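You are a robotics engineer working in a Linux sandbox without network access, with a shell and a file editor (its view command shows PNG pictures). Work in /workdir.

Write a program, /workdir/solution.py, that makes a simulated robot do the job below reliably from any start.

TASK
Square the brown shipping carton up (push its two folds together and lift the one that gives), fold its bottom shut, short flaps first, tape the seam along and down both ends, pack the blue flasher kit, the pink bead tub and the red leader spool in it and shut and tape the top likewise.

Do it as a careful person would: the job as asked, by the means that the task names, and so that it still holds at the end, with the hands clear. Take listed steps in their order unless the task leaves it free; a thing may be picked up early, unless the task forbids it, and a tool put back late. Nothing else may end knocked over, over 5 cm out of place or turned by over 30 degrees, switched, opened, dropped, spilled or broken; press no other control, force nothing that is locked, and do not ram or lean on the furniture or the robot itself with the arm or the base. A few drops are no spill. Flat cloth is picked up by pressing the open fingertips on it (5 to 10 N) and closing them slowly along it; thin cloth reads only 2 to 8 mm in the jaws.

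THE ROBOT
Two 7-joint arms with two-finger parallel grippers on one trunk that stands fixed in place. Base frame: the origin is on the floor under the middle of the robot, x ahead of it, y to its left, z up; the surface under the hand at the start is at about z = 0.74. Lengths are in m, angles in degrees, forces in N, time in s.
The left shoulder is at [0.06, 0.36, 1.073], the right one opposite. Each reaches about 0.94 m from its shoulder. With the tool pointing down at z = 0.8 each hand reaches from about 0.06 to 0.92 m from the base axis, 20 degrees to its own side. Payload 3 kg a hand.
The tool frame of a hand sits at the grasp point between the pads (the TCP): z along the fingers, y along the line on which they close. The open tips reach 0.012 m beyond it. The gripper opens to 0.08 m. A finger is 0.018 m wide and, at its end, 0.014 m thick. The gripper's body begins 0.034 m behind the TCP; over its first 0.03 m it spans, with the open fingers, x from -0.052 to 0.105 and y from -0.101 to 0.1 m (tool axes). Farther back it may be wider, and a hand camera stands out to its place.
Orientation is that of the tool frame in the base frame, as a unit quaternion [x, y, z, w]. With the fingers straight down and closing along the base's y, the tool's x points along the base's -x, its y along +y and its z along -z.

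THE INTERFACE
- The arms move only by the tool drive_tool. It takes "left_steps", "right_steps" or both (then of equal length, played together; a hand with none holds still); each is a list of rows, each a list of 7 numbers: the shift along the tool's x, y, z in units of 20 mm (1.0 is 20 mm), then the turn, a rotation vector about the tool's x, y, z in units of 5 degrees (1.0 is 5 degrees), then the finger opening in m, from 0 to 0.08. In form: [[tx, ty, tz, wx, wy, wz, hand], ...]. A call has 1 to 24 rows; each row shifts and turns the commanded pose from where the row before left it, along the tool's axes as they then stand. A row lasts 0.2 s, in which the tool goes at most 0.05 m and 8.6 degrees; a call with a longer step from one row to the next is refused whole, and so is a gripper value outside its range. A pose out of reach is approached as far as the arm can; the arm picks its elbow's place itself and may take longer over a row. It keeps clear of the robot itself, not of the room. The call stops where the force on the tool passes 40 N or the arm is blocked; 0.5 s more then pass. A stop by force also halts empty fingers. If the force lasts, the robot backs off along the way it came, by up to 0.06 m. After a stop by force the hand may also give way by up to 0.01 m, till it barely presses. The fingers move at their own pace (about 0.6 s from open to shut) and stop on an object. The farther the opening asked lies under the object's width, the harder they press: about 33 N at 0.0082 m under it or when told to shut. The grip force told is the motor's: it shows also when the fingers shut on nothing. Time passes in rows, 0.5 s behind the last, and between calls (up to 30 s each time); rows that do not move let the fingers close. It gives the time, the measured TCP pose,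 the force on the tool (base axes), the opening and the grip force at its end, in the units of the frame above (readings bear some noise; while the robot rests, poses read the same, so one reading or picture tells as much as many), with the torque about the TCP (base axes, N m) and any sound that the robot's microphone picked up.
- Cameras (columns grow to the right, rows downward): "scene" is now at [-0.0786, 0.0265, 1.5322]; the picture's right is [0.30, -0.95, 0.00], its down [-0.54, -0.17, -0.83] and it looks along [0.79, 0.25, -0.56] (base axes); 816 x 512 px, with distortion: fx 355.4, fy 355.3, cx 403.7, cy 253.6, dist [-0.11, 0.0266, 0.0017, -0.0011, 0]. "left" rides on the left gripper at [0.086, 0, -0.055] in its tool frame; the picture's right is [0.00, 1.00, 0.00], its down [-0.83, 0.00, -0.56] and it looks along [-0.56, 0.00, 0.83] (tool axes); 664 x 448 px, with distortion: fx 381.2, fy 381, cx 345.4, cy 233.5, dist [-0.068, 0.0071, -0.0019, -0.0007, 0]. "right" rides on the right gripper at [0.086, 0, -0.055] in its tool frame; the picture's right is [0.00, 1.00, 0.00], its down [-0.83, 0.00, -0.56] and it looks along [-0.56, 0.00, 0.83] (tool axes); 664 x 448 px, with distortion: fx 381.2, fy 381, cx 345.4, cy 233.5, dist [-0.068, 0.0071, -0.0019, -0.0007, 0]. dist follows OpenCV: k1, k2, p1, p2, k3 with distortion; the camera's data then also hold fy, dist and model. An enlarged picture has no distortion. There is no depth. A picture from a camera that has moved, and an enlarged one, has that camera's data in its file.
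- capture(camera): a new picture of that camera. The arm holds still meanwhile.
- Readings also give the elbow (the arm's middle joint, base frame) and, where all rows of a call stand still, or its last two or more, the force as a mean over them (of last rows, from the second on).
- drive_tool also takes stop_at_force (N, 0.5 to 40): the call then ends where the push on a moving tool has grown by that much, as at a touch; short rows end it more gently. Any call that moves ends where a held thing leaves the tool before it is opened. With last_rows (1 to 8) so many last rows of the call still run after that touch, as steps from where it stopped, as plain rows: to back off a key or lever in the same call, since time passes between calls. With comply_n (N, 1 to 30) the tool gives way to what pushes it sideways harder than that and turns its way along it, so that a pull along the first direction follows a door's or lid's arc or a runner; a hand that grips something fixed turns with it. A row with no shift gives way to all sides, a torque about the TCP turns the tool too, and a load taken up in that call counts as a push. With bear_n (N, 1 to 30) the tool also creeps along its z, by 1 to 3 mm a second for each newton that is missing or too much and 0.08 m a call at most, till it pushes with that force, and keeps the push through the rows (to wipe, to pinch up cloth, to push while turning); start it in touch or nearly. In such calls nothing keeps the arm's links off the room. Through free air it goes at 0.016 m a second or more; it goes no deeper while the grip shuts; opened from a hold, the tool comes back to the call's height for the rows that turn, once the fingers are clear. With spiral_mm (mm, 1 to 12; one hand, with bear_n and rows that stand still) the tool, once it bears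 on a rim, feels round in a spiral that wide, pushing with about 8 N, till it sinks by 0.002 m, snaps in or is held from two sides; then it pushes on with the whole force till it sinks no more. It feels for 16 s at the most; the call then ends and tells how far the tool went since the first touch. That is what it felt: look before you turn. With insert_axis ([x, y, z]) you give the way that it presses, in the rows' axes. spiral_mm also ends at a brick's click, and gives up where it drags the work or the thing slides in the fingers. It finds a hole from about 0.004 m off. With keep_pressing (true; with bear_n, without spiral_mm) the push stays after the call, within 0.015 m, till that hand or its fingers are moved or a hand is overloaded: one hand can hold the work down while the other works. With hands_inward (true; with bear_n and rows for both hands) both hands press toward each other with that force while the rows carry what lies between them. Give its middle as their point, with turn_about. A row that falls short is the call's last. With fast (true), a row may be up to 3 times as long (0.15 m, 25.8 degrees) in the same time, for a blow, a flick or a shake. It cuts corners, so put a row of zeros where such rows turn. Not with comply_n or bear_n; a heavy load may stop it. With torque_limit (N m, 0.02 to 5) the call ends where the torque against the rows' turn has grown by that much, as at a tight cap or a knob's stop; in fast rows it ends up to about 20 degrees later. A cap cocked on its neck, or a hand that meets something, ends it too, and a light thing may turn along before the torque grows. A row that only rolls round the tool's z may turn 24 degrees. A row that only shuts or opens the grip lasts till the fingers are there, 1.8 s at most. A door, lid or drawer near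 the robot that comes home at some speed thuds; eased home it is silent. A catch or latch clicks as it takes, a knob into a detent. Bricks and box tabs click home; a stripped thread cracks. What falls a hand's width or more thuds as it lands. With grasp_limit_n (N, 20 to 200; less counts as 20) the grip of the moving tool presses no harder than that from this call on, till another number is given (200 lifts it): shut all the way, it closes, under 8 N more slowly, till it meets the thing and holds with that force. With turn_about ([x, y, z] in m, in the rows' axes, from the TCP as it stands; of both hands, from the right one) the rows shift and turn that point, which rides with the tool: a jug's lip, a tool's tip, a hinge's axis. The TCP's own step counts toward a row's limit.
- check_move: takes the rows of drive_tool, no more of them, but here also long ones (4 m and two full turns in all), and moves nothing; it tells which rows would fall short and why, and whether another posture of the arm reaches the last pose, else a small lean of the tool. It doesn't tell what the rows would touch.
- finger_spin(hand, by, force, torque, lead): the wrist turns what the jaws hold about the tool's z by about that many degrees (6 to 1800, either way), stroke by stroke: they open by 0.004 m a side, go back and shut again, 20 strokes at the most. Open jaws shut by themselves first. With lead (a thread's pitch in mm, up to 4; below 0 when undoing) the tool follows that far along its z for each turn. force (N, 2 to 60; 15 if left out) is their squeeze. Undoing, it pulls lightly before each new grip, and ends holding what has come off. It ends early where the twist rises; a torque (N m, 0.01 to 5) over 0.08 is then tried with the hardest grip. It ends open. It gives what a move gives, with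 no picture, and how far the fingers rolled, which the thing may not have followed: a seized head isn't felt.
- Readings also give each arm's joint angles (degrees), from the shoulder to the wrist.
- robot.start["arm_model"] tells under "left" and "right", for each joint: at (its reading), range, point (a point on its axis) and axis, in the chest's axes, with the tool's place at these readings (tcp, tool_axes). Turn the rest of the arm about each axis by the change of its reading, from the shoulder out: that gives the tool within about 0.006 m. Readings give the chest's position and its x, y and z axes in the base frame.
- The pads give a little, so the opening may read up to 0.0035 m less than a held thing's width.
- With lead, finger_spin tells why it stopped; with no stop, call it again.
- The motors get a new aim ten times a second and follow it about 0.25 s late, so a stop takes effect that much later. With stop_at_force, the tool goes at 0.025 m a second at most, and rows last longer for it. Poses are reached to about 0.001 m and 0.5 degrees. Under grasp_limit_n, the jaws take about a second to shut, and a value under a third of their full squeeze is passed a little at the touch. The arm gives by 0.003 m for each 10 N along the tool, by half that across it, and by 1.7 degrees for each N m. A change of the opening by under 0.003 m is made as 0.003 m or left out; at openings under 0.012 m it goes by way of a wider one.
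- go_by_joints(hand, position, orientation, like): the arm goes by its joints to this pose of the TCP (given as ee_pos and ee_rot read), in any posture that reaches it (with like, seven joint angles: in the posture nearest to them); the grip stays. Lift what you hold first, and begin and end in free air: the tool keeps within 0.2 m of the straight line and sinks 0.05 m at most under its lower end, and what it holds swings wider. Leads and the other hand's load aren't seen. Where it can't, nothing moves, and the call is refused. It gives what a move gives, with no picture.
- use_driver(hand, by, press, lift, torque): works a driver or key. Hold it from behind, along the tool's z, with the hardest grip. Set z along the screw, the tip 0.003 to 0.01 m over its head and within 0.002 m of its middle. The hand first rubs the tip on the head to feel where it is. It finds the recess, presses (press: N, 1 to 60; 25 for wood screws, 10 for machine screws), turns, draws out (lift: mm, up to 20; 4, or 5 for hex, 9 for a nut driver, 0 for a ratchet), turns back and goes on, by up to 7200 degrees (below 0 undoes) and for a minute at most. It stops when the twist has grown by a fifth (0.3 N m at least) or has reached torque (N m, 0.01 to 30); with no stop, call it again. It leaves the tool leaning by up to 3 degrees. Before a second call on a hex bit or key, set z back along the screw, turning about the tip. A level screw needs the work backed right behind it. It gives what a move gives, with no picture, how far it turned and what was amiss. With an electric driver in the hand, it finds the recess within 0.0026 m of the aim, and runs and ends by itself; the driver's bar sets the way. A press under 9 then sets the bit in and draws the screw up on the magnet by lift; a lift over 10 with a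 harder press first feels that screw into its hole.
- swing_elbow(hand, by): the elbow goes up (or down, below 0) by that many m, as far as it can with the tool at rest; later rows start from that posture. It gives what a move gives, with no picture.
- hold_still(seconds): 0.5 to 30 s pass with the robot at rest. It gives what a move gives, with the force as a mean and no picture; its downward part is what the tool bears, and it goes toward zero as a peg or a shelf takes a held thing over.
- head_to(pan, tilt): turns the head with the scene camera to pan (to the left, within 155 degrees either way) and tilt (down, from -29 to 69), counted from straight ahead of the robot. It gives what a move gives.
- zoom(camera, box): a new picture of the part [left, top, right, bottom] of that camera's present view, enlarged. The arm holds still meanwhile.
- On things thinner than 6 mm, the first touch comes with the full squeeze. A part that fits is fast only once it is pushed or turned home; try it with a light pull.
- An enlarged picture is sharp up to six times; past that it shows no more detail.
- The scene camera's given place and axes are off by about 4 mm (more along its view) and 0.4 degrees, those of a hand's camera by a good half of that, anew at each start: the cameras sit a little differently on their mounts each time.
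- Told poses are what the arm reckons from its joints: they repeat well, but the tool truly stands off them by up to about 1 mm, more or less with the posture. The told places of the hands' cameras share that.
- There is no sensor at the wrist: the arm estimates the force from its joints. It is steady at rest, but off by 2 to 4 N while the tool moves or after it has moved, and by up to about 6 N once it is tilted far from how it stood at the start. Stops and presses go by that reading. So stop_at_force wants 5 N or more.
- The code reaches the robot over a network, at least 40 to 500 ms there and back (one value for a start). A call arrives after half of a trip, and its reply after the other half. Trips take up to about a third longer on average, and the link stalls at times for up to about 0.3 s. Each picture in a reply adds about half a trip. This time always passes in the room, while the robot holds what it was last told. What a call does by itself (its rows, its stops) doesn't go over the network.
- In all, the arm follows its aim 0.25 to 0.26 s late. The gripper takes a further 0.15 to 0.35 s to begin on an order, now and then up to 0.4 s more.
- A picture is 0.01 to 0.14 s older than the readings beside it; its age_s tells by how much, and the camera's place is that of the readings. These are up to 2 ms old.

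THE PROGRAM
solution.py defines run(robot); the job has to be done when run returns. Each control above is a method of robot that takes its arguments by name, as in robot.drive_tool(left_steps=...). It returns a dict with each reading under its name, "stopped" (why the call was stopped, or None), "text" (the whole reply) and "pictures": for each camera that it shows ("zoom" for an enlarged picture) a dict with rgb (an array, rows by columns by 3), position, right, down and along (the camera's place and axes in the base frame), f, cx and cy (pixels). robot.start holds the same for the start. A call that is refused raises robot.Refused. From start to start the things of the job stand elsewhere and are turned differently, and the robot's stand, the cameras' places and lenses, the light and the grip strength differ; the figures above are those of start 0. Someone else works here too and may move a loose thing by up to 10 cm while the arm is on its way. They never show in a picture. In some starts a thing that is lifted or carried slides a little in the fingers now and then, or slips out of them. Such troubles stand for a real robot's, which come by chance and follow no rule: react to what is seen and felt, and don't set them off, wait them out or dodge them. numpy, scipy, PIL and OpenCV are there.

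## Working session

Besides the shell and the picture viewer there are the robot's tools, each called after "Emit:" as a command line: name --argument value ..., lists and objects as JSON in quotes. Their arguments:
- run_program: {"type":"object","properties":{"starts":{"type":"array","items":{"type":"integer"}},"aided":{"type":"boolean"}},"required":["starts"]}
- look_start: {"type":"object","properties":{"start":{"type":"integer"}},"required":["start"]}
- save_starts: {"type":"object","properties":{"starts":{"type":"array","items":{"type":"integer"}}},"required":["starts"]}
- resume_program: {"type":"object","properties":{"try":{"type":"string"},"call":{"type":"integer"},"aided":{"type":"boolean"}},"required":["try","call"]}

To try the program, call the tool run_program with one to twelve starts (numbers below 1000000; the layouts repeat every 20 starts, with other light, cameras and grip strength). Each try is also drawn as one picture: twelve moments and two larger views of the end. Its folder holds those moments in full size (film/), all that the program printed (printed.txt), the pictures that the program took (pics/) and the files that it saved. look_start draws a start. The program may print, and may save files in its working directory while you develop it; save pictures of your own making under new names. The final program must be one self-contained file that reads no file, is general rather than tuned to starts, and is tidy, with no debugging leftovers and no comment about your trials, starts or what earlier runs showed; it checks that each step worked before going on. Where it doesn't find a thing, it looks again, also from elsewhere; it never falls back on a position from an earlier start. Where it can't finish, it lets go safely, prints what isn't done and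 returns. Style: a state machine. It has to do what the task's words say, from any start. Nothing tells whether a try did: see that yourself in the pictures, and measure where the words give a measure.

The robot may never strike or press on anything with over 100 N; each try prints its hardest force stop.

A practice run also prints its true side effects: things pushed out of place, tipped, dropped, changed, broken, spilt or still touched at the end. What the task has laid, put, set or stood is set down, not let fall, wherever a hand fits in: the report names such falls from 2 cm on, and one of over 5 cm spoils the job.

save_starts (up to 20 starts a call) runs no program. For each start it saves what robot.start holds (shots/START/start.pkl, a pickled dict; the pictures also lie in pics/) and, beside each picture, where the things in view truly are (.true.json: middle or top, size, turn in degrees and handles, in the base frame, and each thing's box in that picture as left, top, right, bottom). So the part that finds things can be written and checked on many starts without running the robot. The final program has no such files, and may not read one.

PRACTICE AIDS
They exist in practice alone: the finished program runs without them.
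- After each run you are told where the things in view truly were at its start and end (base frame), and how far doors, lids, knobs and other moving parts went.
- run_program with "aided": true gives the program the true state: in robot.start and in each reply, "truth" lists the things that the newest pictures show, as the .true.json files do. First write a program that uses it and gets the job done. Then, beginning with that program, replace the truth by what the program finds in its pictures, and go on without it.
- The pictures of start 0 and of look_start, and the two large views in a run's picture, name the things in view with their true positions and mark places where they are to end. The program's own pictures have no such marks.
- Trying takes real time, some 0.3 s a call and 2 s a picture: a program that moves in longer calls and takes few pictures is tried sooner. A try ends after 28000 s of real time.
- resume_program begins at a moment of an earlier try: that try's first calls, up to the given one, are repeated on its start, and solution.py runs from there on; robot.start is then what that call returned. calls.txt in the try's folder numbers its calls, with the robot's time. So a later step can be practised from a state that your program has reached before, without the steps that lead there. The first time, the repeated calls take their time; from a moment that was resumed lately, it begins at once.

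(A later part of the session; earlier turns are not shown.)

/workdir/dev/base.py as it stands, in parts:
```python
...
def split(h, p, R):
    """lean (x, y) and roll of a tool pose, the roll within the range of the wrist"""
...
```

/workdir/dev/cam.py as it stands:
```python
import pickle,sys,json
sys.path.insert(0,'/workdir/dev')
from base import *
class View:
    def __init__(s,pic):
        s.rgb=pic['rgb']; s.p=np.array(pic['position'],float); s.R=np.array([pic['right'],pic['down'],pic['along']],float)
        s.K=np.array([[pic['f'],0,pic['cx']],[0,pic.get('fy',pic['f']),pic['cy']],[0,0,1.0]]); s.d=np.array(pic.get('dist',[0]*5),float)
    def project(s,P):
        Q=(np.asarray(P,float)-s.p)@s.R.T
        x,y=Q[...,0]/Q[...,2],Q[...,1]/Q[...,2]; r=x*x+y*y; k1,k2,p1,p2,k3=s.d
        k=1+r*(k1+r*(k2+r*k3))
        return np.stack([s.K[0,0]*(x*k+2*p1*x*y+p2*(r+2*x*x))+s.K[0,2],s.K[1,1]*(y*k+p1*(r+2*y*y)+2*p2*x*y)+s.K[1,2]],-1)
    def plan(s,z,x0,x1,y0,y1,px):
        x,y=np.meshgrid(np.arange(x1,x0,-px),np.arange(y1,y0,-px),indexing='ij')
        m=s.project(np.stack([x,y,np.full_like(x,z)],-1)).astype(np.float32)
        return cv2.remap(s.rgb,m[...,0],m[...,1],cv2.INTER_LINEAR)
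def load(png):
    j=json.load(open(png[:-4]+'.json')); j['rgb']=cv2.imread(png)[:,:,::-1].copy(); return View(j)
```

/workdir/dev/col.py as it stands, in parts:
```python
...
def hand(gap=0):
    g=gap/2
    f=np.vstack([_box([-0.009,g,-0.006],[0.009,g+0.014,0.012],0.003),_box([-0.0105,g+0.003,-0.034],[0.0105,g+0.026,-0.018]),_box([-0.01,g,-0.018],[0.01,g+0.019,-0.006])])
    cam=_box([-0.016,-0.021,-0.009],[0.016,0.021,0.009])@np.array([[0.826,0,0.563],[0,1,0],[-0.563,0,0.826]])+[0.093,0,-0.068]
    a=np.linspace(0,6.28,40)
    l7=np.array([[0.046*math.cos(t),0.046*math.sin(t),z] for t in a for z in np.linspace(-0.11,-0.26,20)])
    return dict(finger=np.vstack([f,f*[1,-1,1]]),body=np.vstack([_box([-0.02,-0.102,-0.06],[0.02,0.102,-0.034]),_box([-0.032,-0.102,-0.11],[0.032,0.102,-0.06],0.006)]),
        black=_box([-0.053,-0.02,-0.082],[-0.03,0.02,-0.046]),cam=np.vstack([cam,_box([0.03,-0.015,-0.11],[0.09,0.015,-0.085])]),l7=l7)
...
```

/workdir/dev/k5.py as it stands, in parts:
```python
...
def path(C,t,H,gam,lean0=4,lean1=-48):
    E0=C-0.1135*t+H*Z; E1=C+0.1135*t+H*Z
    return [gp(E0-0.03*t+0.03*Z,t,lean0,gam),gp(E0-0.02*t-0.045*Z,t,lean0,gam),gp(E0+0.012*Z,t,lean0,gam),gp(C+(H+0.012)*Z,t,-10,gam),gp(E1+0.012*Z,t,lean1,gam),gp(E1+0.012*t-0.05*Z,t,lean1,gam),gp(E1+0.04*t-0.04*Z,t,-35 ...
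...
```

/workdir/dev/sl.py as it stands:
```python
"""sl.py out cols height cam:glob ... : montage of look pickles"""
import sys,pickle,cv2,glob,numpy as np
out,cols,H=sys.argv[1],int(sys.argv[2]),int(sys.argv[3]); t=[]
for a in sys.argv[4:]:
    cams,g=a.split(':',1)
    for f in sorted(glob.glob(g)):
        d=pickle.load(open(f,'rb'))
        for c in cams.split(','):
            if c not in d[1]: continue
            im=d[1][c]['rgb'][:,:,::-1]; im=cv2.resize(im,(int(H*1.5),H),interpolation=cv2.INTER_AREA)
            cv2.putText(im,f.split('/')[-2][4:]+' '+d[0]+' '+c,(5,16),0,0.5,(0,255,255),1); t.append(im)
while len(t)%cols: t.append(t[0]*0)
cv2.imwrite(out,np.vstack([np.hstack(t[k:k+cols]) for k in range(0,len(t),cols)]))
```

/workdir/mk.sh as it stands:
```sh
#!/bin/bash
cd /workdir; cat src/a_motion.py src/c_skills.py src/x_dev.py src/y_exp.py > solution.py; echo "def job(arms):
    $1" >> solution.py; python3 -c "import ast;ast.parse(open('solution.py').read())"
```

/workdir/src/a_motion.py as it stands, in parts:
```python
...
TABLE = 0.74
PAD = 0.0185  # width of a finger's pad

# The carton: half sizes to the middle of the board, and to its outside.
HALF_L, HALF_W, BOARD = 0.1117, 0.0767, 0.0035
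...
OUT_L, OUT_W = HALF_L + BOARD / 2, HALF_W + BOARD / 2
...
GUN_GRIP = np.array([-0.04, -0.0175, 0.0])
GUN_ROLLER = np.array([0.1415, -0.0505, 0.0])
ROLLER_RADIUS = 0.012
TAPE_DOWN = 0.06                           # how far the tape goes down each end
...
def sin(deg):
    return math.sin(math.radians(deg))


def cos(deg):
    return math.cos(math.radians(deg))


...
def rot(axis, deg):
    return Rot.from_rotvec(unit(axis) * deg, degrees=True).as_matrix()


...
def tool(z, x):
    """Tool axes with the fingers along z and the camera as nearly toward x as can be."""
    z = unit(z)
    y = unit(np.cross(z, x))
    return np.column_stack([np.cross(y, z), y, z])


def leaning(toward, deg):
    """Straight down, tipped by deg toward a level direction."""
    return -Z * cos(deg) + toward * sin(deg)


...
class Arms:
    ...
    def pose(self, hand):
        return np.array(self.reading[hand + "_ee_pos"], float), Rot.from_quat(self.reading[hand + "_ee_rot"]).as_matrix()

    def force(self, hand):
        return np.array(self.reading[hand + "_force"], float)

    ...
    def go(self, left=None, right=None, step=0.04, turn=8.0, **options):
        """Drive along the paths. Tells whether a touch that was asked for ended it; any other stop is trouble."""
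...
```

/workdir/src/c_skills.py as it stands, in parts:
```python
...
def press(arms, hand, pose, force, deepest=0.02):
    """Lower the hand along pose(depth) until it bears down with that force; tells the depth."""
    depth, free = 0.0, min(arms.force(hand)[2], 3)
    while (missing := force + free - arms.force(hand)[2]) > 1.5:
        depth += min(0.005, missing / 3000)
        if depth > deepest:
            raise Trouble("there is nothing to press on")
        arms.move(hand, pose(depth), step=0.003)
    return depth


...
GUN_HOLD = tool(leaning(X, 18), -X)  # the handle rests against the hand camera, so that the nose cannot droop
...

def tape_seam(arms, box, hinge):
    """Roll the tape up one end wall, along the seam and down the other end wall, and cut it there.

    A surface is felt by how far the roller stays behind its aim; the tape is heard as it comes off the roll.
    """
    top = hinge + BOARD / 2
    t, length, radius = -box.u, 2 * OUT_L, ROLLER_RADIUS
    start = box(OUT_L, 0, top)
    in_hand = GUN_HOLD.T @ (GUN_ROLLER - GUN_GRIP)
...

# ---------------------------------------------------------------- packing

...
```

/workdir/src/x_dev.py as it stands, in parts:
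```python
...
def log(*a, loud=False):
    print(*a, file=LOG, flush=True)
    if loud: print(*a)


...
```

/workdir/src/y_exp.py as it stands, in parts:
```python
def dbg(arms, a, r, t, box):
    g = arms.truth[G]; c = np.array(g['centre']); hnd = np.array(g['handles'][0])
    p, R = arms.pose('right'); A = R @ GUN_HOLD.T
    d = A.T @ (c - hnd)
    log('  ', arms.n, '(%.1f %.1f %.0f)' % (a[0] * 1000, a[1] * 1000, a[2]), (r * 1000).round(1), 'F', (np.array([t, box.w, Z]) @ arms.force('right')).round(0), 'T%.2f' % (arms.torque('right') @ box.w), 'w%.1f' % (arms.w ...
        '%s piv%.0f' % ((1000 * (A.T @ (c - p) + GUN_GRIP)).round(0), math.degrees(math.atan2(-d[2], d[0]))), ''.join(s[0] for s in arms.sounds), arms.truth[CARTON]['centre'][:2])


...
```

```bash
cd /workdir; python3 - <<'E'
s=open('src/c_skills.py').read()
a=s.index("def tape_seam("); b=s.index("# ---------------------------------------------------------------- packing")
s=s[:a]+'''def tape_seam(arms, box, hinge, firmer=0.0):
    """Roll the tape up one end wall, along the seam and down the other end wall, and cut it there.

    The roller is pressed on the walls by twisting the hand. A weak grip yields to that, so it has to go on twisting.
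    """
    top, t, length = hinge + BOARD / 2, -box.u, 2 * OUT_L
    in_hand = GUN_ROLLER - GUN_GRIP
    twist = np.interp(arms.reading["right_grip_force"], [21, 26, 32], [15, 6, 0]) + firmer

    def gun(along, z, lean, twisted=0.0, aside=0.0):
        """The roller's middle from the seam's start; lean tips the handle back."""
        G = tool(box.w, t * sin(lean) - Z * cos(lean))
        return box(OUT_L - along, aside, top + z) - G @ in_hand, rot(box.w, -twisted) @ G @ GUN_HOLD, 0.0

    def roll(*path, step=0.005, turn=2.0):
        arms.sounds.clear()
        arms.go(right=[gun(*p) for p in path], step=step, turn=turn)
        dbg(arms, path[-1], np.array([t, Z]) @ (arms.pose("right")[0] + arms.pose("right")[1] @ GUN_HOLD.T @ in_hand - box(OUT_L, 0, top)), t, box)

    def on_both_flaps(z, opening):
        return box(-0.03, 0, top + 0.012 + z), tool(-Z, rot(Z, -10) @ t), opening

    def on_near_flap(z):
        R = tool(rot(box.w, -12) @ leaning(box.w, 27), -box.w)
        return box(0, -0.06, top + z) - R @ [0.009, 0, 0.012], R, 0.0

    arms.go(left=[on_both_flaps(0.2, 0.06), on_both_flaps(0.11, 0.06)])
    yield "hover"
    arms.go(left=on_both_flaps(0.06, 0.06))
    arms.go(left=on_both_flaps(0.02, 0.06), step=0.008)
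    arms.go(left=[on_both_flaps(0.008, 0.035), on_both_flaps(-0.012, 0.035)], step=0.003)
    yield "held"
    arms.go(right=[gun(0.01, 0.25 - top, 0, 0, 0.17), gun(-0.04, 0.03, 4, 0, 0.03), gun(-0.03, -TAPE_DOWN, 4)], step=0.03, turn=6)
    roll((-0.008, -TAPE_DOWN, 4), (-0.008, -TAPE_DOWN, 4, 3 + 0.4 * twist), (-0.008, 0.002, 4, 3.5 + twist), step=0.004, turn=1)
    yield "up"
    clear = ROLLER_RADIUS + 0.006 + 0.0006 * twist
    roll((-0.008, clear - 0.008, 4, 3), (0.008, clear, 4))
    depth = press(arms, "right", lambda d: gun(0.008, clear - d, 4), 11, 0.03)
    in_hand = in_hand + (clear - depth - 0.0075) * X  # the gun does not always sit alike in the fingers
    roll((0.03, 0.008, 0))
    yield "top %.4f" % (clear - depth)
    p, R = arms.aim["left"]
    arms.go(left=[(p + 0.045 * Z, R), (p + 0.06 * Z - 0.09 * box.w, R), on_near_flap(0.04), on_near_flap(0.008)])
    arms.go(left=on_near_flap(-0.006), step=0.003)
    yield "side"
    roll((0.12, 0.008, -10), (length - 0.03, 0.0065, -45), (length - 0.005, 0.006, -60), step=0.007, turn=4)
    yield "end"
    wall, low = length + ROLLER_RADIUS - 0.004, -TAPE_DOWN + 0.0004 * twist
    roll((length + 0.005, 0.006, -60), (length + 0.014, 0.002, -60), (wall, -0.006, -60), (wall, -0.006, -60, -2 - 0.5 * twist), turn=1)
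    roll((wall, low, -60, -2.5 - twist), step=0.004)
    yield "down"
    for lean in (-50, -46, -42, -38, -34):
        roll((wall, low, lean, -2 - twist), turn=4)
        if "snap" in arms.sounds:
            break
    roll((wall, low, lean), (length + 0.05, -0.04, -35), step=0.01, turn=4)
    arms.go(on_near_flap(0.14), gun(length + 0.03, 0.05, -20, 0, 0.05), step=0.03, turn=6)


'''+s[b:]
s=s.replace("depth, free = 0.0, min(arms.force(hand)[2], 3)","depth, free = 0.0, min(arms.force(hand)[2], 3)")
open('src/c_skills.py','w').write(s)
s=open('src/a_motion.py').read()
s=s.replace("PAD = 0.0185  # width of a finger's pad\n","")
open('src/a_motion.py','w').write(s)
s=open('src/y_exp.py').read()
s=s[:s.index("FAR = ")].replace("'(%.1f %.1f %.0f)' % (a[0] * 1000, a[1] * 1000, a[2])","'(%.1f %.1f %.0f %.0f)' % (a[0] * 1000, a[1] * 1000, a[2], (*a, 0)[3])")
open('src/y_exp.py','w').write(s)
E
./mk.sh 'pipeline(arms,6,7,edge=0.295,lane=0.1,home=Place(spot(0.488,-0.431),heading(6)))'
```

```text
(no output)
```

Emit:
resume_program --try "066_start15" --call 141 --aided true

```text
start 15: the program ran to its end; ended at 420 s after 63 calls; force stops 0; side effects: none; picture: runs/071_start15/film.png
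truly, at the start (base frame, m): blue flasher kit middle [0.646, 0.173, 0.755], turned -111.0 degrees; brown shipping carton inside top [0.479, -0.038, 0.818], turned -93.0 degrees; pink bead tub middle [0.552, 0.199, 0.757], turned -81.0 degrees; red leader spool middle [0.389, 0.128, 0.756], turned -87.0 degrees; brown shipping carton back wall middle [0.516, -0.19, 0.751], turned to 178.0 degrees (shut 90.0, open 0.0); brown shipping carton back bottom flap middle [0.427, -0.186, 0.751], turned to 0.0 degrees (shut 90.0, open 0.0); brown shipping carton back top flap middle [0.605, -0.194, 0.751], turned to 0.0 degrees (shut 90.0, open 0.0); brown shipping carton front bottom flap middle [0.435, -0.036, 0.742], turned to 0.0 degrees (shut 90.0, open 0.0); brown shipping carton left wall middle [0.525, -0.005, 0.748], turned to 2.0 degrees (shut 90.0, open 0.0); brown shipping carton front top flap middle [0.612, -0.044, 0.742], turned to 0.0 degrees (shut 90.0, open 0.0); brown shipping carton left bottom flap middle [0.44, -0.001, 0.748], turned to 0.0 degrees (shut 90.0, open 0.0); brown shipping carton left top flap middle [0.61, -0.009, 0.748], turned to 0.0 degrees (shut 90.0, open 0.0); red tape gun middle [0.488, -0.431, 0.769], turned 6.0 degrees; mug middle [0.92, 0.4, 0.787], turned 130.0 degrees
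truly, at the end (base frame, m): brown shipping carton middle [0.374, -0.179, 0.866], turned -90.0 degrees; blue flasher kit middle [0.646, 0.173, 0.755], turned -111.0 degrees; brown shipping carton inside top [0.45, -0.179, 0.911], turned -90.0 degrees; pink bead tub middle [0.552, 0.199, 0.757], turned -81.0 degrees; red leader spool middle [0.389, 0.128, 0.756], turned -87.0 degrees; brown shipping carton left bottom flap middle [0.45, -0.105, 0.913], turned to 90.0 degrees (shut 90.0, open 0.0); brown shipping carton right bottom flap middle [0.451, -0.253, 0.913], turned to 90.0 degrees (shut 90.0, open 0.0); brown shipping carton left wall middle [0.45, -0.067, 0.866], turned to 90.0 degrees (shut 90.0, open 0.0); brown shipping carton right wall middle [0.451, -0.291, 0.866], turned to 90.0 degrees (shut 90.0, open 0.0); brown shipping carton back bottom flap middle [0.489, -0.179, 0.917], turned to 90.2 degrees (shut 90.0, open 0.0); brown shipping carton front bottom flap middle [0.412, -0.179, 0.917], turned to 90.3 degrees (shut 90.0, open 0.0); brown shipping carton left top flap middle [0.45, -0.067, 0.782], turned to 0.0 degrees (shut 90.0, open 0.0); brown shipping carton right top flap middle [0.451, -0.291, 0.782], turned to 0.0 degrees (shut 90.0, open 0.0); brown shipping carton back wall middle [0.527, -0.179, 0.866], turned to 90.0 degrees (shut 90.0, open 0.0); red tape gun middle [0.458, -0.634, 0.769], turned -20.0 degrees
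truly, parts that move: brown shipping carton back wall turns from 90 (shut) to 0 (open) degrees: 178 at the start, 90 to 178 on the way, 90 at the end; brown shipping carton back bottom flap turns from 90 (shut) to 0 (open) degrees: 0 at the start, 0 to 90.3 on the way, 90.2 at the end; brown shipping carton back top flap turns from 90 (shut) to 0 (open) degrees: 0 at the start, 0 to 1.4 on the way, 1.1 at the end; brown shipping carton front bottom flap turns from 90 (shut) to 0 (open) degrees: 0 at the start, 0 to 90.3 on the way, 90.3 at the end; brown shipping carton left wall turns from 90 (shut) to 0 (open) degrees: 2 at the start, 2 to 90 on the way, 90 at the end; brown shipping carton front top flap turns from 90 (shut) to 0 (open) degrees: 0 at the start, -0.8 to 0.9 on the way, 0.9 at the end; brown shipping carton left bottom flap turns from 90 (shut) to 0 (open) degrees: 0 at the start, 0 to 90 on the way, 90 at the end; brown shipping carton left top flap turns from 90 (shut) to 0 (open) degrees: 0 at the start, 0 to 0 on the way, 0 at the end
```

```bash
cd /workdir; grep -E "^   ?[0-9]+ \(|heard|stop| top " runs/071_start15/log.txt | cut -c1-125; cd dev; python3 sl.py /tmp/a.png 2 300 left,right:../runs/071_start15/look_*end.pkl
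```

```text
   23 (-8.0 2.0 4 18) [39. 26.] F [1. 2. 2.] T0.78 w28.4 [-2. 12.  1.] piv-2 rr [0.419, -0.154]
   24 (8.0 26.8 4 0) [ 7.7 28.4] F [ 5.  1. -2.] T0.05 w22.0 [ 7. -0.  2.] piv-2  [0.419, -0.154]
   29 (30.0 8.0 0 0) [29.6 13.1] F [3. 1. 9.] T-0.16 w22.0 [ 7. -0.  2.] piv-2 r [0.419, -0.153]
[29] top 0.0125: L[ 0.  0. 25.] R[-2. -2.  9.] E0.16,-0.39 C[0.419, -0.153, 0.866] y-145 t90 bbf=90 fbf=90 lbf=90 lw=90 rbf=9
   34 (221.9 6.0 -60 0) [221.7   7.1] F [ 7. -1.  2.] T0.14 w22.4 [5. 1. 1.] piv-0 rrrrrr [0.419, -0.153]
   35 (234.9 -6.0 -60 -9) [221.   14.7] F [ 9.  0. -2.] T-0.90 w25.6 [10. -9.  3.] piv-1 r [0.419, -0.153]
   36 (234.9 -54.1 -60 -17) [208.9 -11.9] F [12.  1. -1.] T-1.17 w29.0 [ 12. -16.   6.] piv-4 rr [0.42, -0.152]
   37 (234.9 -54.1 -50 -17) [200.8 -16.4] F [ 8.  0. -3.] T-0.71 w29.0 [ 12. -16.   5.] piv-4  [0.42, -0.152]
   38 (234.9 -54.1 -46 -17) [197.8 -18.2] F [ 8. -1. -2.] T-0.73 w29.0 [ 12. -16.   6.] piv-4 s [0.42, -0.152]
   39 (276.9 -40.0 -35 0) [279.  -39.7] F [ 6. -1. -2.] T-0.30 w24.4 [14. -6.  3.] piv-2  [0.42, -0.152]
```

View /tmp/a.png

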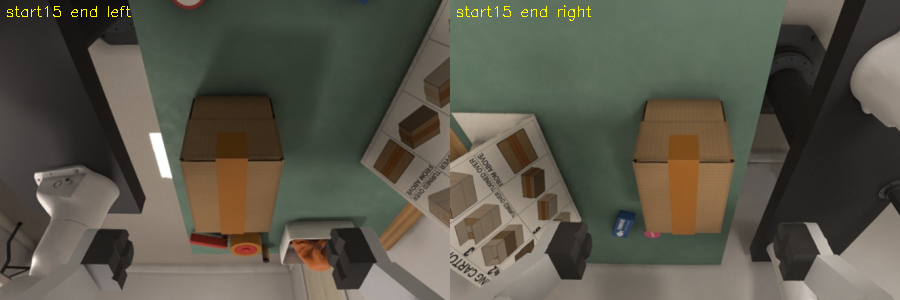

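```bash
cd /workdir/dev; cat base.py | head -20; ls ../shots/0 ../shots/0/pics; python3 - <<'E'
import pickle,glob,numpy as np
d=pickle.load(open('../runs/066_start13/look_007_first.pkl','rb'))
for c,p in d[1].items(): print(c,p['rgb'].shape,{k:np.round(v,3).tolist() for k,v in p.items() if k!='rgb' and not isinstance(v,str)})
for s in range(20):
    import json
    T={}
    for f in glob.glob(f'../shots/{s}/pics/*.true.json'):
        j=json.load(open(f)); j=j if isinstance(j,list) else j.get('things',j)
        for t in j: T[t['name']]=t
    g=lambda n: (np.round(T[n]['centre'][:2],2).tolist(),T[n].get('yaw')) if n in T else None
    print(s,*[g(n) for n in ('brown shipping carton front bottom flap','red tape gun','blue flasher kit','pink bead tub','red leader spool','mug')])
E
```

```text
import math
import numpy as np
import cv2
from scipy.spatial.transform import Rotation as Rot, Slerp

X, Y, Z = np.eye(3)
np.set_printoptions(precision=4, suppress=True, linewidth=200)
TABLE = 0.74


def unit(v):
    v = np.asarray(v, float)
    return v / np.linalg.norm(v)


def rot(axis, deg):
    return Rot.from_rotvec(unit(axis) * math.radians(deg)).as_matrix()


def tool(z, y):
../shots/0:
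pics
start.pkl

../shots/0/pics:
000_left.json
000_left.png
000_left.true.json
000_right.json
000_right.png
000_right.true.json
000_scene.json
000_scene.png
000_scene.true.json
left (448, 664, 3) {'position': [0.498, 0.303, 1.188], 'right': [1.0, 0.006, 0.003], 'down': [0.002, -0.718, 0.696], 'along': [0.006, -0.696, -0.718], 'f': 381.2, 'cx': 345.4, 'cy': 233.5, 'fy': 381.0, 'dist': [-0.068, 0.007, -0.002, -0.001, 0.0], 'age_s': 0.069}
right (448, 664, 3) {'position': [0.499, -0.463, 1.19], 'right': [-1.0, 0.0, 0.0], 'down': [0.0, 0.718, 0.696], 'along': [-0.0, 0.696, -0.718], 'f': 381.2, 'cx': 345.4, 'cy': 233.5, 'fy': 381.0, 'dist': [-0.068, 0.007, -0.002, -0.001, 0.0], 'age_s': 0.09}
scene (510, 816, 3) {'position': [-0.086, -0.0, 1.509], 'right': [-0.002, -1.0, 0.0], 'down': [-0.767, 0.001, -0.642], 'along': [0.642, -0.001, -0.767], 'f': 740.5, 'cx': 396.9, 'cy': 316.4, 'age_s': 0.068}
0 ([0.5, -0.06], None) ([0.62, -0.4], 8.0) ([0.75, 0.19], 27.0) ([0.62, 0.13], -90.0) ([0.5, 0.19], -101.0) None
1 ([0.36, -0.04], None) ([0.54, -0.39], 10.0) ([0.64, 0.16], -96.0) ([0.51, 0.19], -106.0) ([0.4, 0.18], -90.0) ([0.92, 0.4], 130.0)
2 ([0.47, 0.04], None) ([0.57, -0.35], 7.0) ([0.7, 0.17], 100.0) ([0.57, 0.24], -69.0) ([0.48, 0.23], -95.0) None
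3 ([0.5, 0.01], None) ([0.59, -0.38], 5.0) ([0.75, 0.25], 48.0) ([0.62, 0.22], -107.0) ([0.54, 0.19], -90.0) None
4 ([0.48, -0.07], None) ([0.58, -0.41], 23.0) ([0.7, 0.24], 104.0) ([0.57, 0.16], -53.0) ([0.47, 0.12], -86.0) None
5 ([0.43, 0.01], None) ([0.57, -0.36], 4.0) ([0.7, 0.2], 153.0) ([0.58, 0.21], -99.0) ([0.45, 0.19], -83.0) None
6 ([0.48, -0.06], None) ([0.57, -0.4], 11.0) ([0.66, 0.24], -80.0) ([0.59, 0.12], -71.0) ([0.47, 0.18], -94.0) None
7 ([0.48, 0.06], None) ([0.62, -0.32], 11.0) ([0.74, 0.25], 178.0) ([0.63, 0.28], -80.0) ([0.51, 0.23], -96.0) None
8 ([0.33, 0.06], None) ([0.49, -0.34], 6.0) ([0.57, 0.29], -91.0) ([0.46, 0.24], -108.0) ([0.38, 0.24], -86.0) None
9 ([0.35, 0.0], None) ([0.48, -0.34], 13.0) ([0.59, 0.21], -160.0) ([0.46, 0.21], -91.0) ([0.36, 0.24], -86.0) None
10 ([0.41, 0.08], None) ([0.53, -0.32], 7.0) ([0.7, 0.22], 94.0) ([0.56, 0.29], -95.0) ([0.47, 0.28], -113.0) None
11 ([0.38, 0.04], None) ([0.47, -0.34], 3.0) ([0.59, 0.24], -15.0) ([0.48, 0.23], -90.0) ([0.35, 0.22], -109.0) None
12 ([0.4, -0.08], None) ([0.55, -0.4], 7.0) ([0.63, 0.14], -178.0) ([0.5, 0.19], -90.0) ([0.4, 0.16], -105.0) None
13 None ([0.46, -0.39], 10.0) ([0.56, 0.2], 97.0) ([0.48, 0.21], -90.0) ([0.38, 0.2], -90.0) None
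14 ([0.37, -0.04], None) ([0.52, -0.42], 16.0) ([0.65, 0.14], -49.0) ([0.5, 0.14], -93.0) ([0.4, 0.19], -104.0) None
15 ([0.44, -0.04], None) ([0.49, -0.43], 6.0) ([0.65, 0.17], -111.0) ([0.55, 0.2], -81.0) ([0.39, 0.13], -87.0) ([0.92, 0.4], 130.0)
16 ([0.36, 0.03], None) ([0.51, -0.3], 20.0) ([0.64, 0.32], -54.0) ([0.51, 0.26], -74.0) ([0.41, 0.23], -108.0) None
17 ([0.31, 0.05], None) ([0.49, -0.3], 18.0) ([0.6, 0.26], 66.0) ([0.5, 0.28], -123.0) ([0.38, 0.29], -84.0) None
18 ([0.48, -0.05], None) ([0.58, -0.41], 2.0) ([0.71, 0.13], -114.0) ([0.62, 0.14], -87.0) ([0.5, 0.18], -108.0) None
19 ([0.33, 0.04], None) None ([0.6, 0.34], -140.0) ([0.47, 0.27], -101.0) ([0.38, 0.26], -111.0) None
```

```bash
cd /workdir/dev; python3 sl.py /tmp/a.png 6 210 left,right,scene:../runs/066_start{2,3,8,10}/look_*first.pkl left,right,scene:../runs/061_start{1,4,17,18}/look_*first.pkl
```

```text
(no output)
```

View /tmp/a.png

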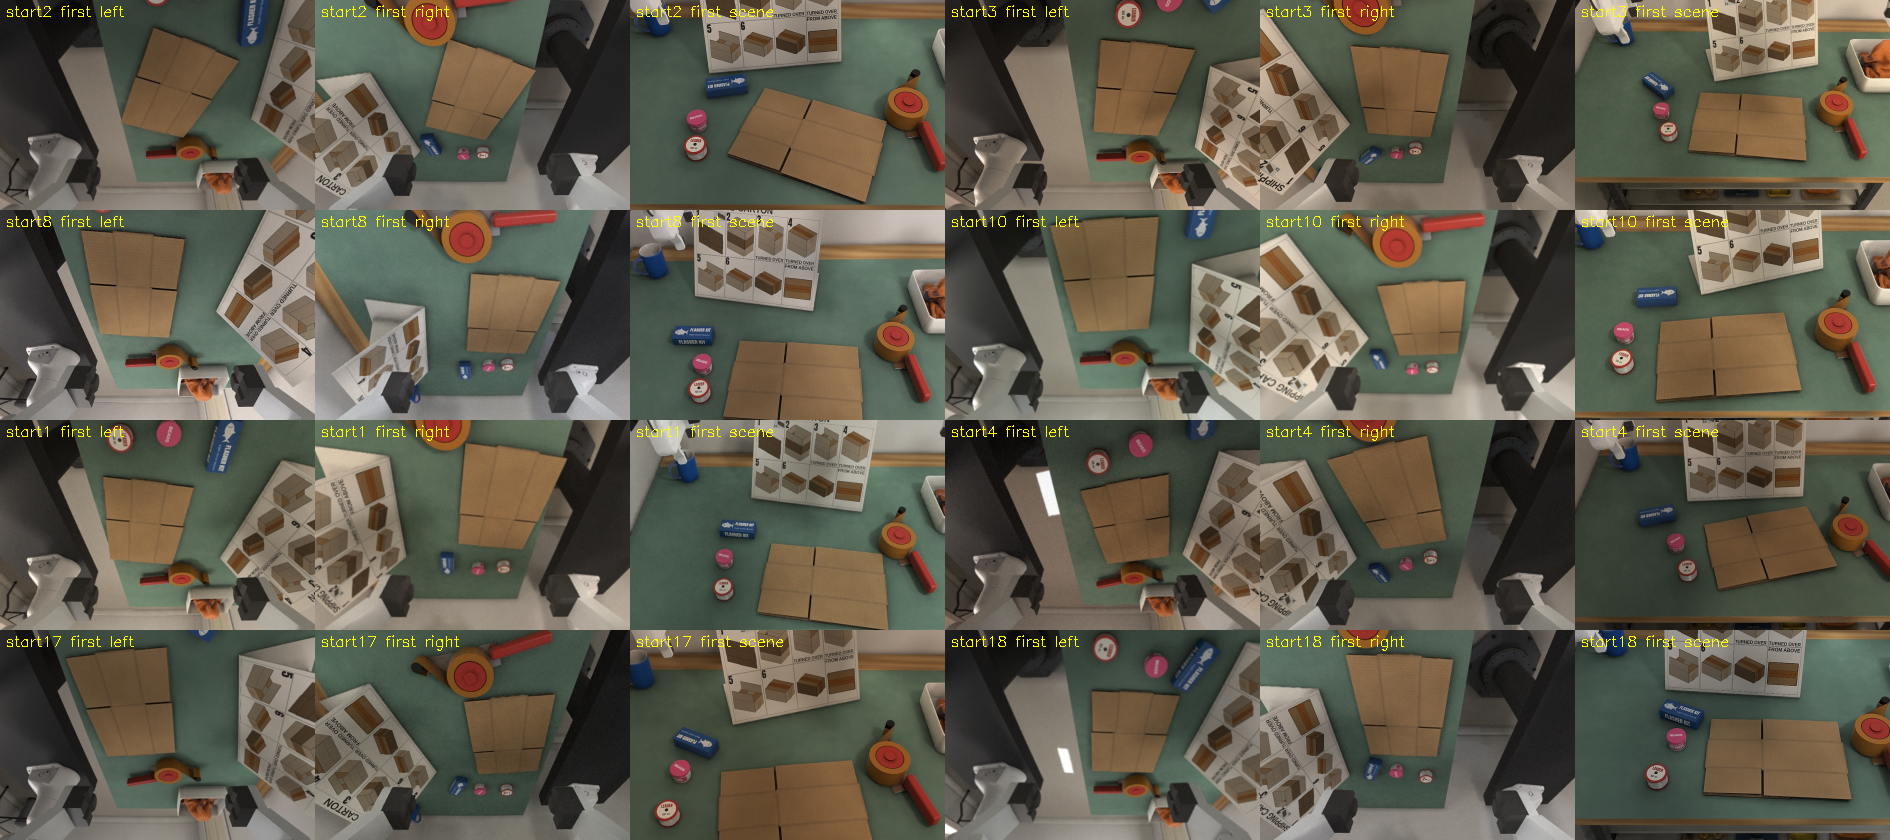

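```bash
cd /workdir/dev; cat > col2.py <<'E'
import pickle,glob,numpy as np,cv2
from cam import View
def feat(rgb):
    im=cv2.GaussianBlur(rgb.astype(np.float32),(0,0),0.8)+4
    L=np.log(im); return np.stack([L[...,0]-L[...,1],L[...,2]-L[...,1],L[...,1]],-1)
np.set_printoptions(precision=2,suppress=True,linewidth=220)
for f in sorted(glob.glob('../runs/06[16]*/look_*first.pkl')):
    tag,pics,T,r=pickle.load(open(f,'rb'))
    for c,p in pics.items():
        v=View(p); F=feat(v.rgb)
        g=(F[...,0]<-0.1)&(F[...,1]<0.15)
        t=np.median(F[g],0); sd=np.percentile(F[g],[3,97],0)-t
        out=[f.split('/')[2][4:].ljust(8),c[0],t[:2],int(np.exp(t[2])),sd[:,:2].T.ravel()]
        def at(P):
            q=v.project(np.array(P)).round().astype(int)
            if not(3<q[0]<F.shape[1]-3 and 3<q[1]<F.shape[0]-3): return '-'
            return (np.median(F[q[1]-2:q[1]+3,q[0]-2:q[0]+3].reshape(-1,3),0)-t)[:2]
        C=lambda n:np.array(T[n]['centre'])
        gun=T['red tape gun']; a=np.radians(gun['yaw']); R=np.array([[np.cos(a),-np.sin(a),0],[np.sin(a),np.cos(a),0],[0,0,1]])
        out+=['c',at(C('brown shipping carton left wall')),'roll',at(C('red tape gun')+R@[0.036,0.054,0.024]),'h',at(C('red tape gun')+R@[-0.09,-0.0175,0.018]),
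          'k',at(C('blue flasher kit')+[0,0,0.015]),'t',at(C('pink bead tub')+[0.018,0,0.017]),'s',at(C('red leader spool')+[0.026,0,0.016])]
        print(*out)
E
python3 col2.py | sed 's/\[ /[/g; s/  */ /g; s/0\././g'
```

```text
Traceback (most recent call last):
  File "/workdir/dev/col2.py", line 20, in <module>
    out+=['c',at(C('brown shipping carton left wall')),'roll',at(C('red tape gun')+R@[0.036,0.054,0.024]),'h',at(C('red tape gun')+R@[-0.09,-0.0175,0.018]),
                 ~^^^^^^^^^^^^^^^^^^^^^^^^^^^^^^^^^^^
  File "/workdir/dev/col2.py", line 18, in <lambda>
    C=lambda n:np.array(T[n]['centre'])
                        ~^^^
KeyError: 'brown shipping carton left wall'
```

```bash
cd /workdir/dev; sed -i "s/C('brown shipping carton left wall')/C('brown shipping carton back wall')/" col2.py; python3 col2.py | sed 's/\[ /[/g; s/  */ /g; s/0\././g'
```

```text
start1 l [-.15 -.19] 87 [-.03 .03 -.03 .03] c [.42 -.23] roll [.61 -.53] h [.67 .04] k [-.18 .54] t [1.05 .48] s [1.02 .05]
start1 r [-.14 -.2 ] 97 [-.03 .03 -.03 .02] c [.43 -.21] roll [.63 -.68] h - k [.03 .35] t [.97 .42] s [.46 .01]
start1 s [-.21 -.15] 91 [-.03 .04 -.02 .02] c [.43 -.22] roll [.62 -.6 ] h [1.23 .01] k [-.1 .48] t [1.09 .5 ] s [.76 .03]Traceback (most recent call last):
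  File "/workdir/dev/col2.py", line 20, in <module>
    out+=['c',at(C('brown shipping carton back wall')),'roll',at(C('red tape gun')+R@[0.036,0.054,0.024]),'h',at(C('red tape gun')+R@[-0.09,-0.0175,0.018]),
                 ~^^^^^^^^^^^^^^^^^^^^^^^^^^^^^^^^^^^
  File "/workdir/dev/col2.py", line 18, in <lambda>
    C=lambda n:np.array(T[n]['centre'])
                        ~^^^
KeyError: 'brown shipping carton back wall'
```

```bash
cd /workdir/dev; sed -i "s/C('brown shipping carton back wall')/C([n for n in T if 'shipping' in n and 'flap' in n][0])/" col2.py; python3 col2.py | sed 's/\[ /[/g; s/  */ /g; s/0\././g'
```

```text
start1 l [-.15 -.19] 87 [-.03 .03 -.03 .03] c [.42 -.21] roll [.61 -.53] h [.67 .04] k [-.18 .54] t [1.05 .48] s [1.02 .05]
start1 r [-.14 -.2 ] 97 [-.03 .03 -.03 .02] c [.43 -.2 ] roll [.63 -.68] h - k [.03 .35] t [.97 .42] s [.46 .01]
start1 s [-.21 -.15] 91 [-.03 .04 -.02 .02] c [.43 -.2 ] roll [.62 -.6 ] h [1.23 .01] k [-.1 .48] t [1.09 .5 ] s [.76 .03]
start17 l [-.19 -.14] 82 [-.02 .04 -.02 .02] c [.43 -.22] roll [.7 -.51] h [.41 .03] k - t - s -
start17 r [-.2 -.16] 84 [-.03 .04 -.03 .03] c [.44 -.21] roll [.66 -.69] h [1.22 .03] k [-.13 .5 ] t [.9 .4] s [.42 .01]
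start17 s [-.12 -.21] 82 [-.02 .02 -.02 .02] c [.43 -.22] roll [.63 -.64] h [1.24 .01] k [.16 .2 ] t [1.11 .52] s [.25 .08]
start18 l [-.19 -.14] 73 [-.03 .05 -.02 .03] c [.42 -.21] roll [.83 -.47] h [.2 .02] k [.14 .22] t [1.01 .44] s [.24 .01]
start18 r [-.18 -.13] 92 [-.03 .04 -.02 .02] c [.44 -.22] roll [.65 -.7 ] h - k [.01 .38] t [.93 .41] s [.48 .02]
start18 s [-.21 -.11] 86 [-.03 .04 -.01 .02] c [.44 -.22] roll [.63 -.61] h - k [-.19 .53] t [1.1 .51] s [.92 .02]
start4 l [-.13 -.18] 65 [-.04 .03 -.03 .04] c [.43 -.24] roll [1.08 -.26] h [.19 .01] k - t [1.07 .49] s [.75 .04]
start4 r [-.15 -.18] 83 [-.04 .04 -.02 .03] c [.45 -.23] roll [.65 -.67] h - k [-.02 .43] t [1.03 .48] s [.54 .02]
start4 s [-.14 -.19] 67 [-.03 .03 -.02 .03] c [.44 -.24] roll [.63 -.54] h [1.2 -.01] k [-.16 .52] t [1.05 .48] s [.38 .01]
start10 l [-.2 -.17] 94 [-.02 .06 -.03 .03] c [.43 -.23] roll [.6 -.54] h [.65 .03] k - t - s -
start10 r [-.17 -.18] 112 [-.02 .04 -.02 .02] c [.43 -.23] roll [.61 -.63] h [1.17 .02] k [-.09 .45] t [.42 .14] s [.05 . ]
start10 s [-.16 -.19] 101 [-.03 .03 -.03 .02] c [.44 -.23] roll [.6 -.56] h [1.15 .02] k [.13 .24] t [1.08 .51] s [.35 .07]
start13 l [-.1 -.25] 72 [-.06 . -.04 .39] c [.43 -.2 ] roll [.61 -.47] h [.75 .05] k [-.14 .56] t [1.04 .48] s [.94 .08]
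start13 r [-.11 -.23] 108 [-.02 .01 -.02 .02] c [.43 -.21] roll [.63 -.68] h - k [-.05 .45] t [.93 .4 ] s [.37 .01]
start13 s [-.14 -.21] 90 [-.02 .03 -.03 .02] c [.42 -.21] roll [.59 -.53] h [1.17 .01] k [.1 .26] t [1.09 .5 ] s [.62 .05]
start15 l [-.14 -.16] 70 [-.02 .03 -.02 .03] c [.42 -.21] roll [.81 -.42] h [.43 .03] k [.03 .33] t [1.07 .48] s [.78 .05]
start15 r [-.16 -.17] 94 [-.02 .03 -.02 .02] c [.43 -.21] roll [.63 -.66] h - k [.02 .38] t [.94 .4 ] s [.56 . ]
start15 s [-.23 -.13] 64 [-.02 .03 -.02 .02] c [.44 -.21] roll [.63 -.55] h - k [-.2 .56] t [1.13 .51] s [.52 .05]
start2 l [-.17 -.15] 74 [-.03 .04 -.02 .03] c [.43 -.23] roll [.78 -.53] h [.33 . ] k [-.23 .57] t - s -
start2 r [-.19 -.14] 105 [-.03 .04 -.01 .02] c [.42 -.2 ] roll [.64 -.66] h - k [-.11 .48] t [.8 .35] s [.26 .01]
start2 s [-.17 -.15] 91 [-.03 .03 -.01 .02] c [.42 -.2 ] roll [.63 -.65] h [1.24 .01] k [-.22 .55] t [1.1 .52] s [1. .03]
start3 l [-.12 -.21] 81 [-.02 .02 -.02 .02] c [.41 -.22] roll [.63 -.54] h [.94 .04] k - t - s [.51 .07]
start3 r [-.13 -.21] 90 [-.02 .02 -.02 .02] c [.43 -.22] roll [.63 -.71] h - k [-.05 .42] t [1.04 .47] s [.6 -.01]
start3 s [-.14 -.22] 94 [-.03 .03 -.03 .02] c [.43 -.22] roll [1.07 -.34] h [.1 . ] k [-.24 .55] t [1.07 .48] s [.66 -.01]
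start8 l [-.17 -.12] 97 [-.03 .04 -.02 .02] c [.41 -.22] roll [.62 -.47] h [.48 .03] k - t - s -
start8 r [-.21 -.1 ] 117 [-.03 .04 -.02 .02] c [.42 -.21] roll [.61 -.62] h [1.17 .03] k [.02 .39] t [.96 .44] s [.49 .05]
start8 s [-.18 -.13] 94 [-.03 .03 -.02 .02] c [.43 -.21] roll [.58 -.53] h [1.23 .01] k [-.28 .59] t [1.05 .49] s [.78 .01]
```

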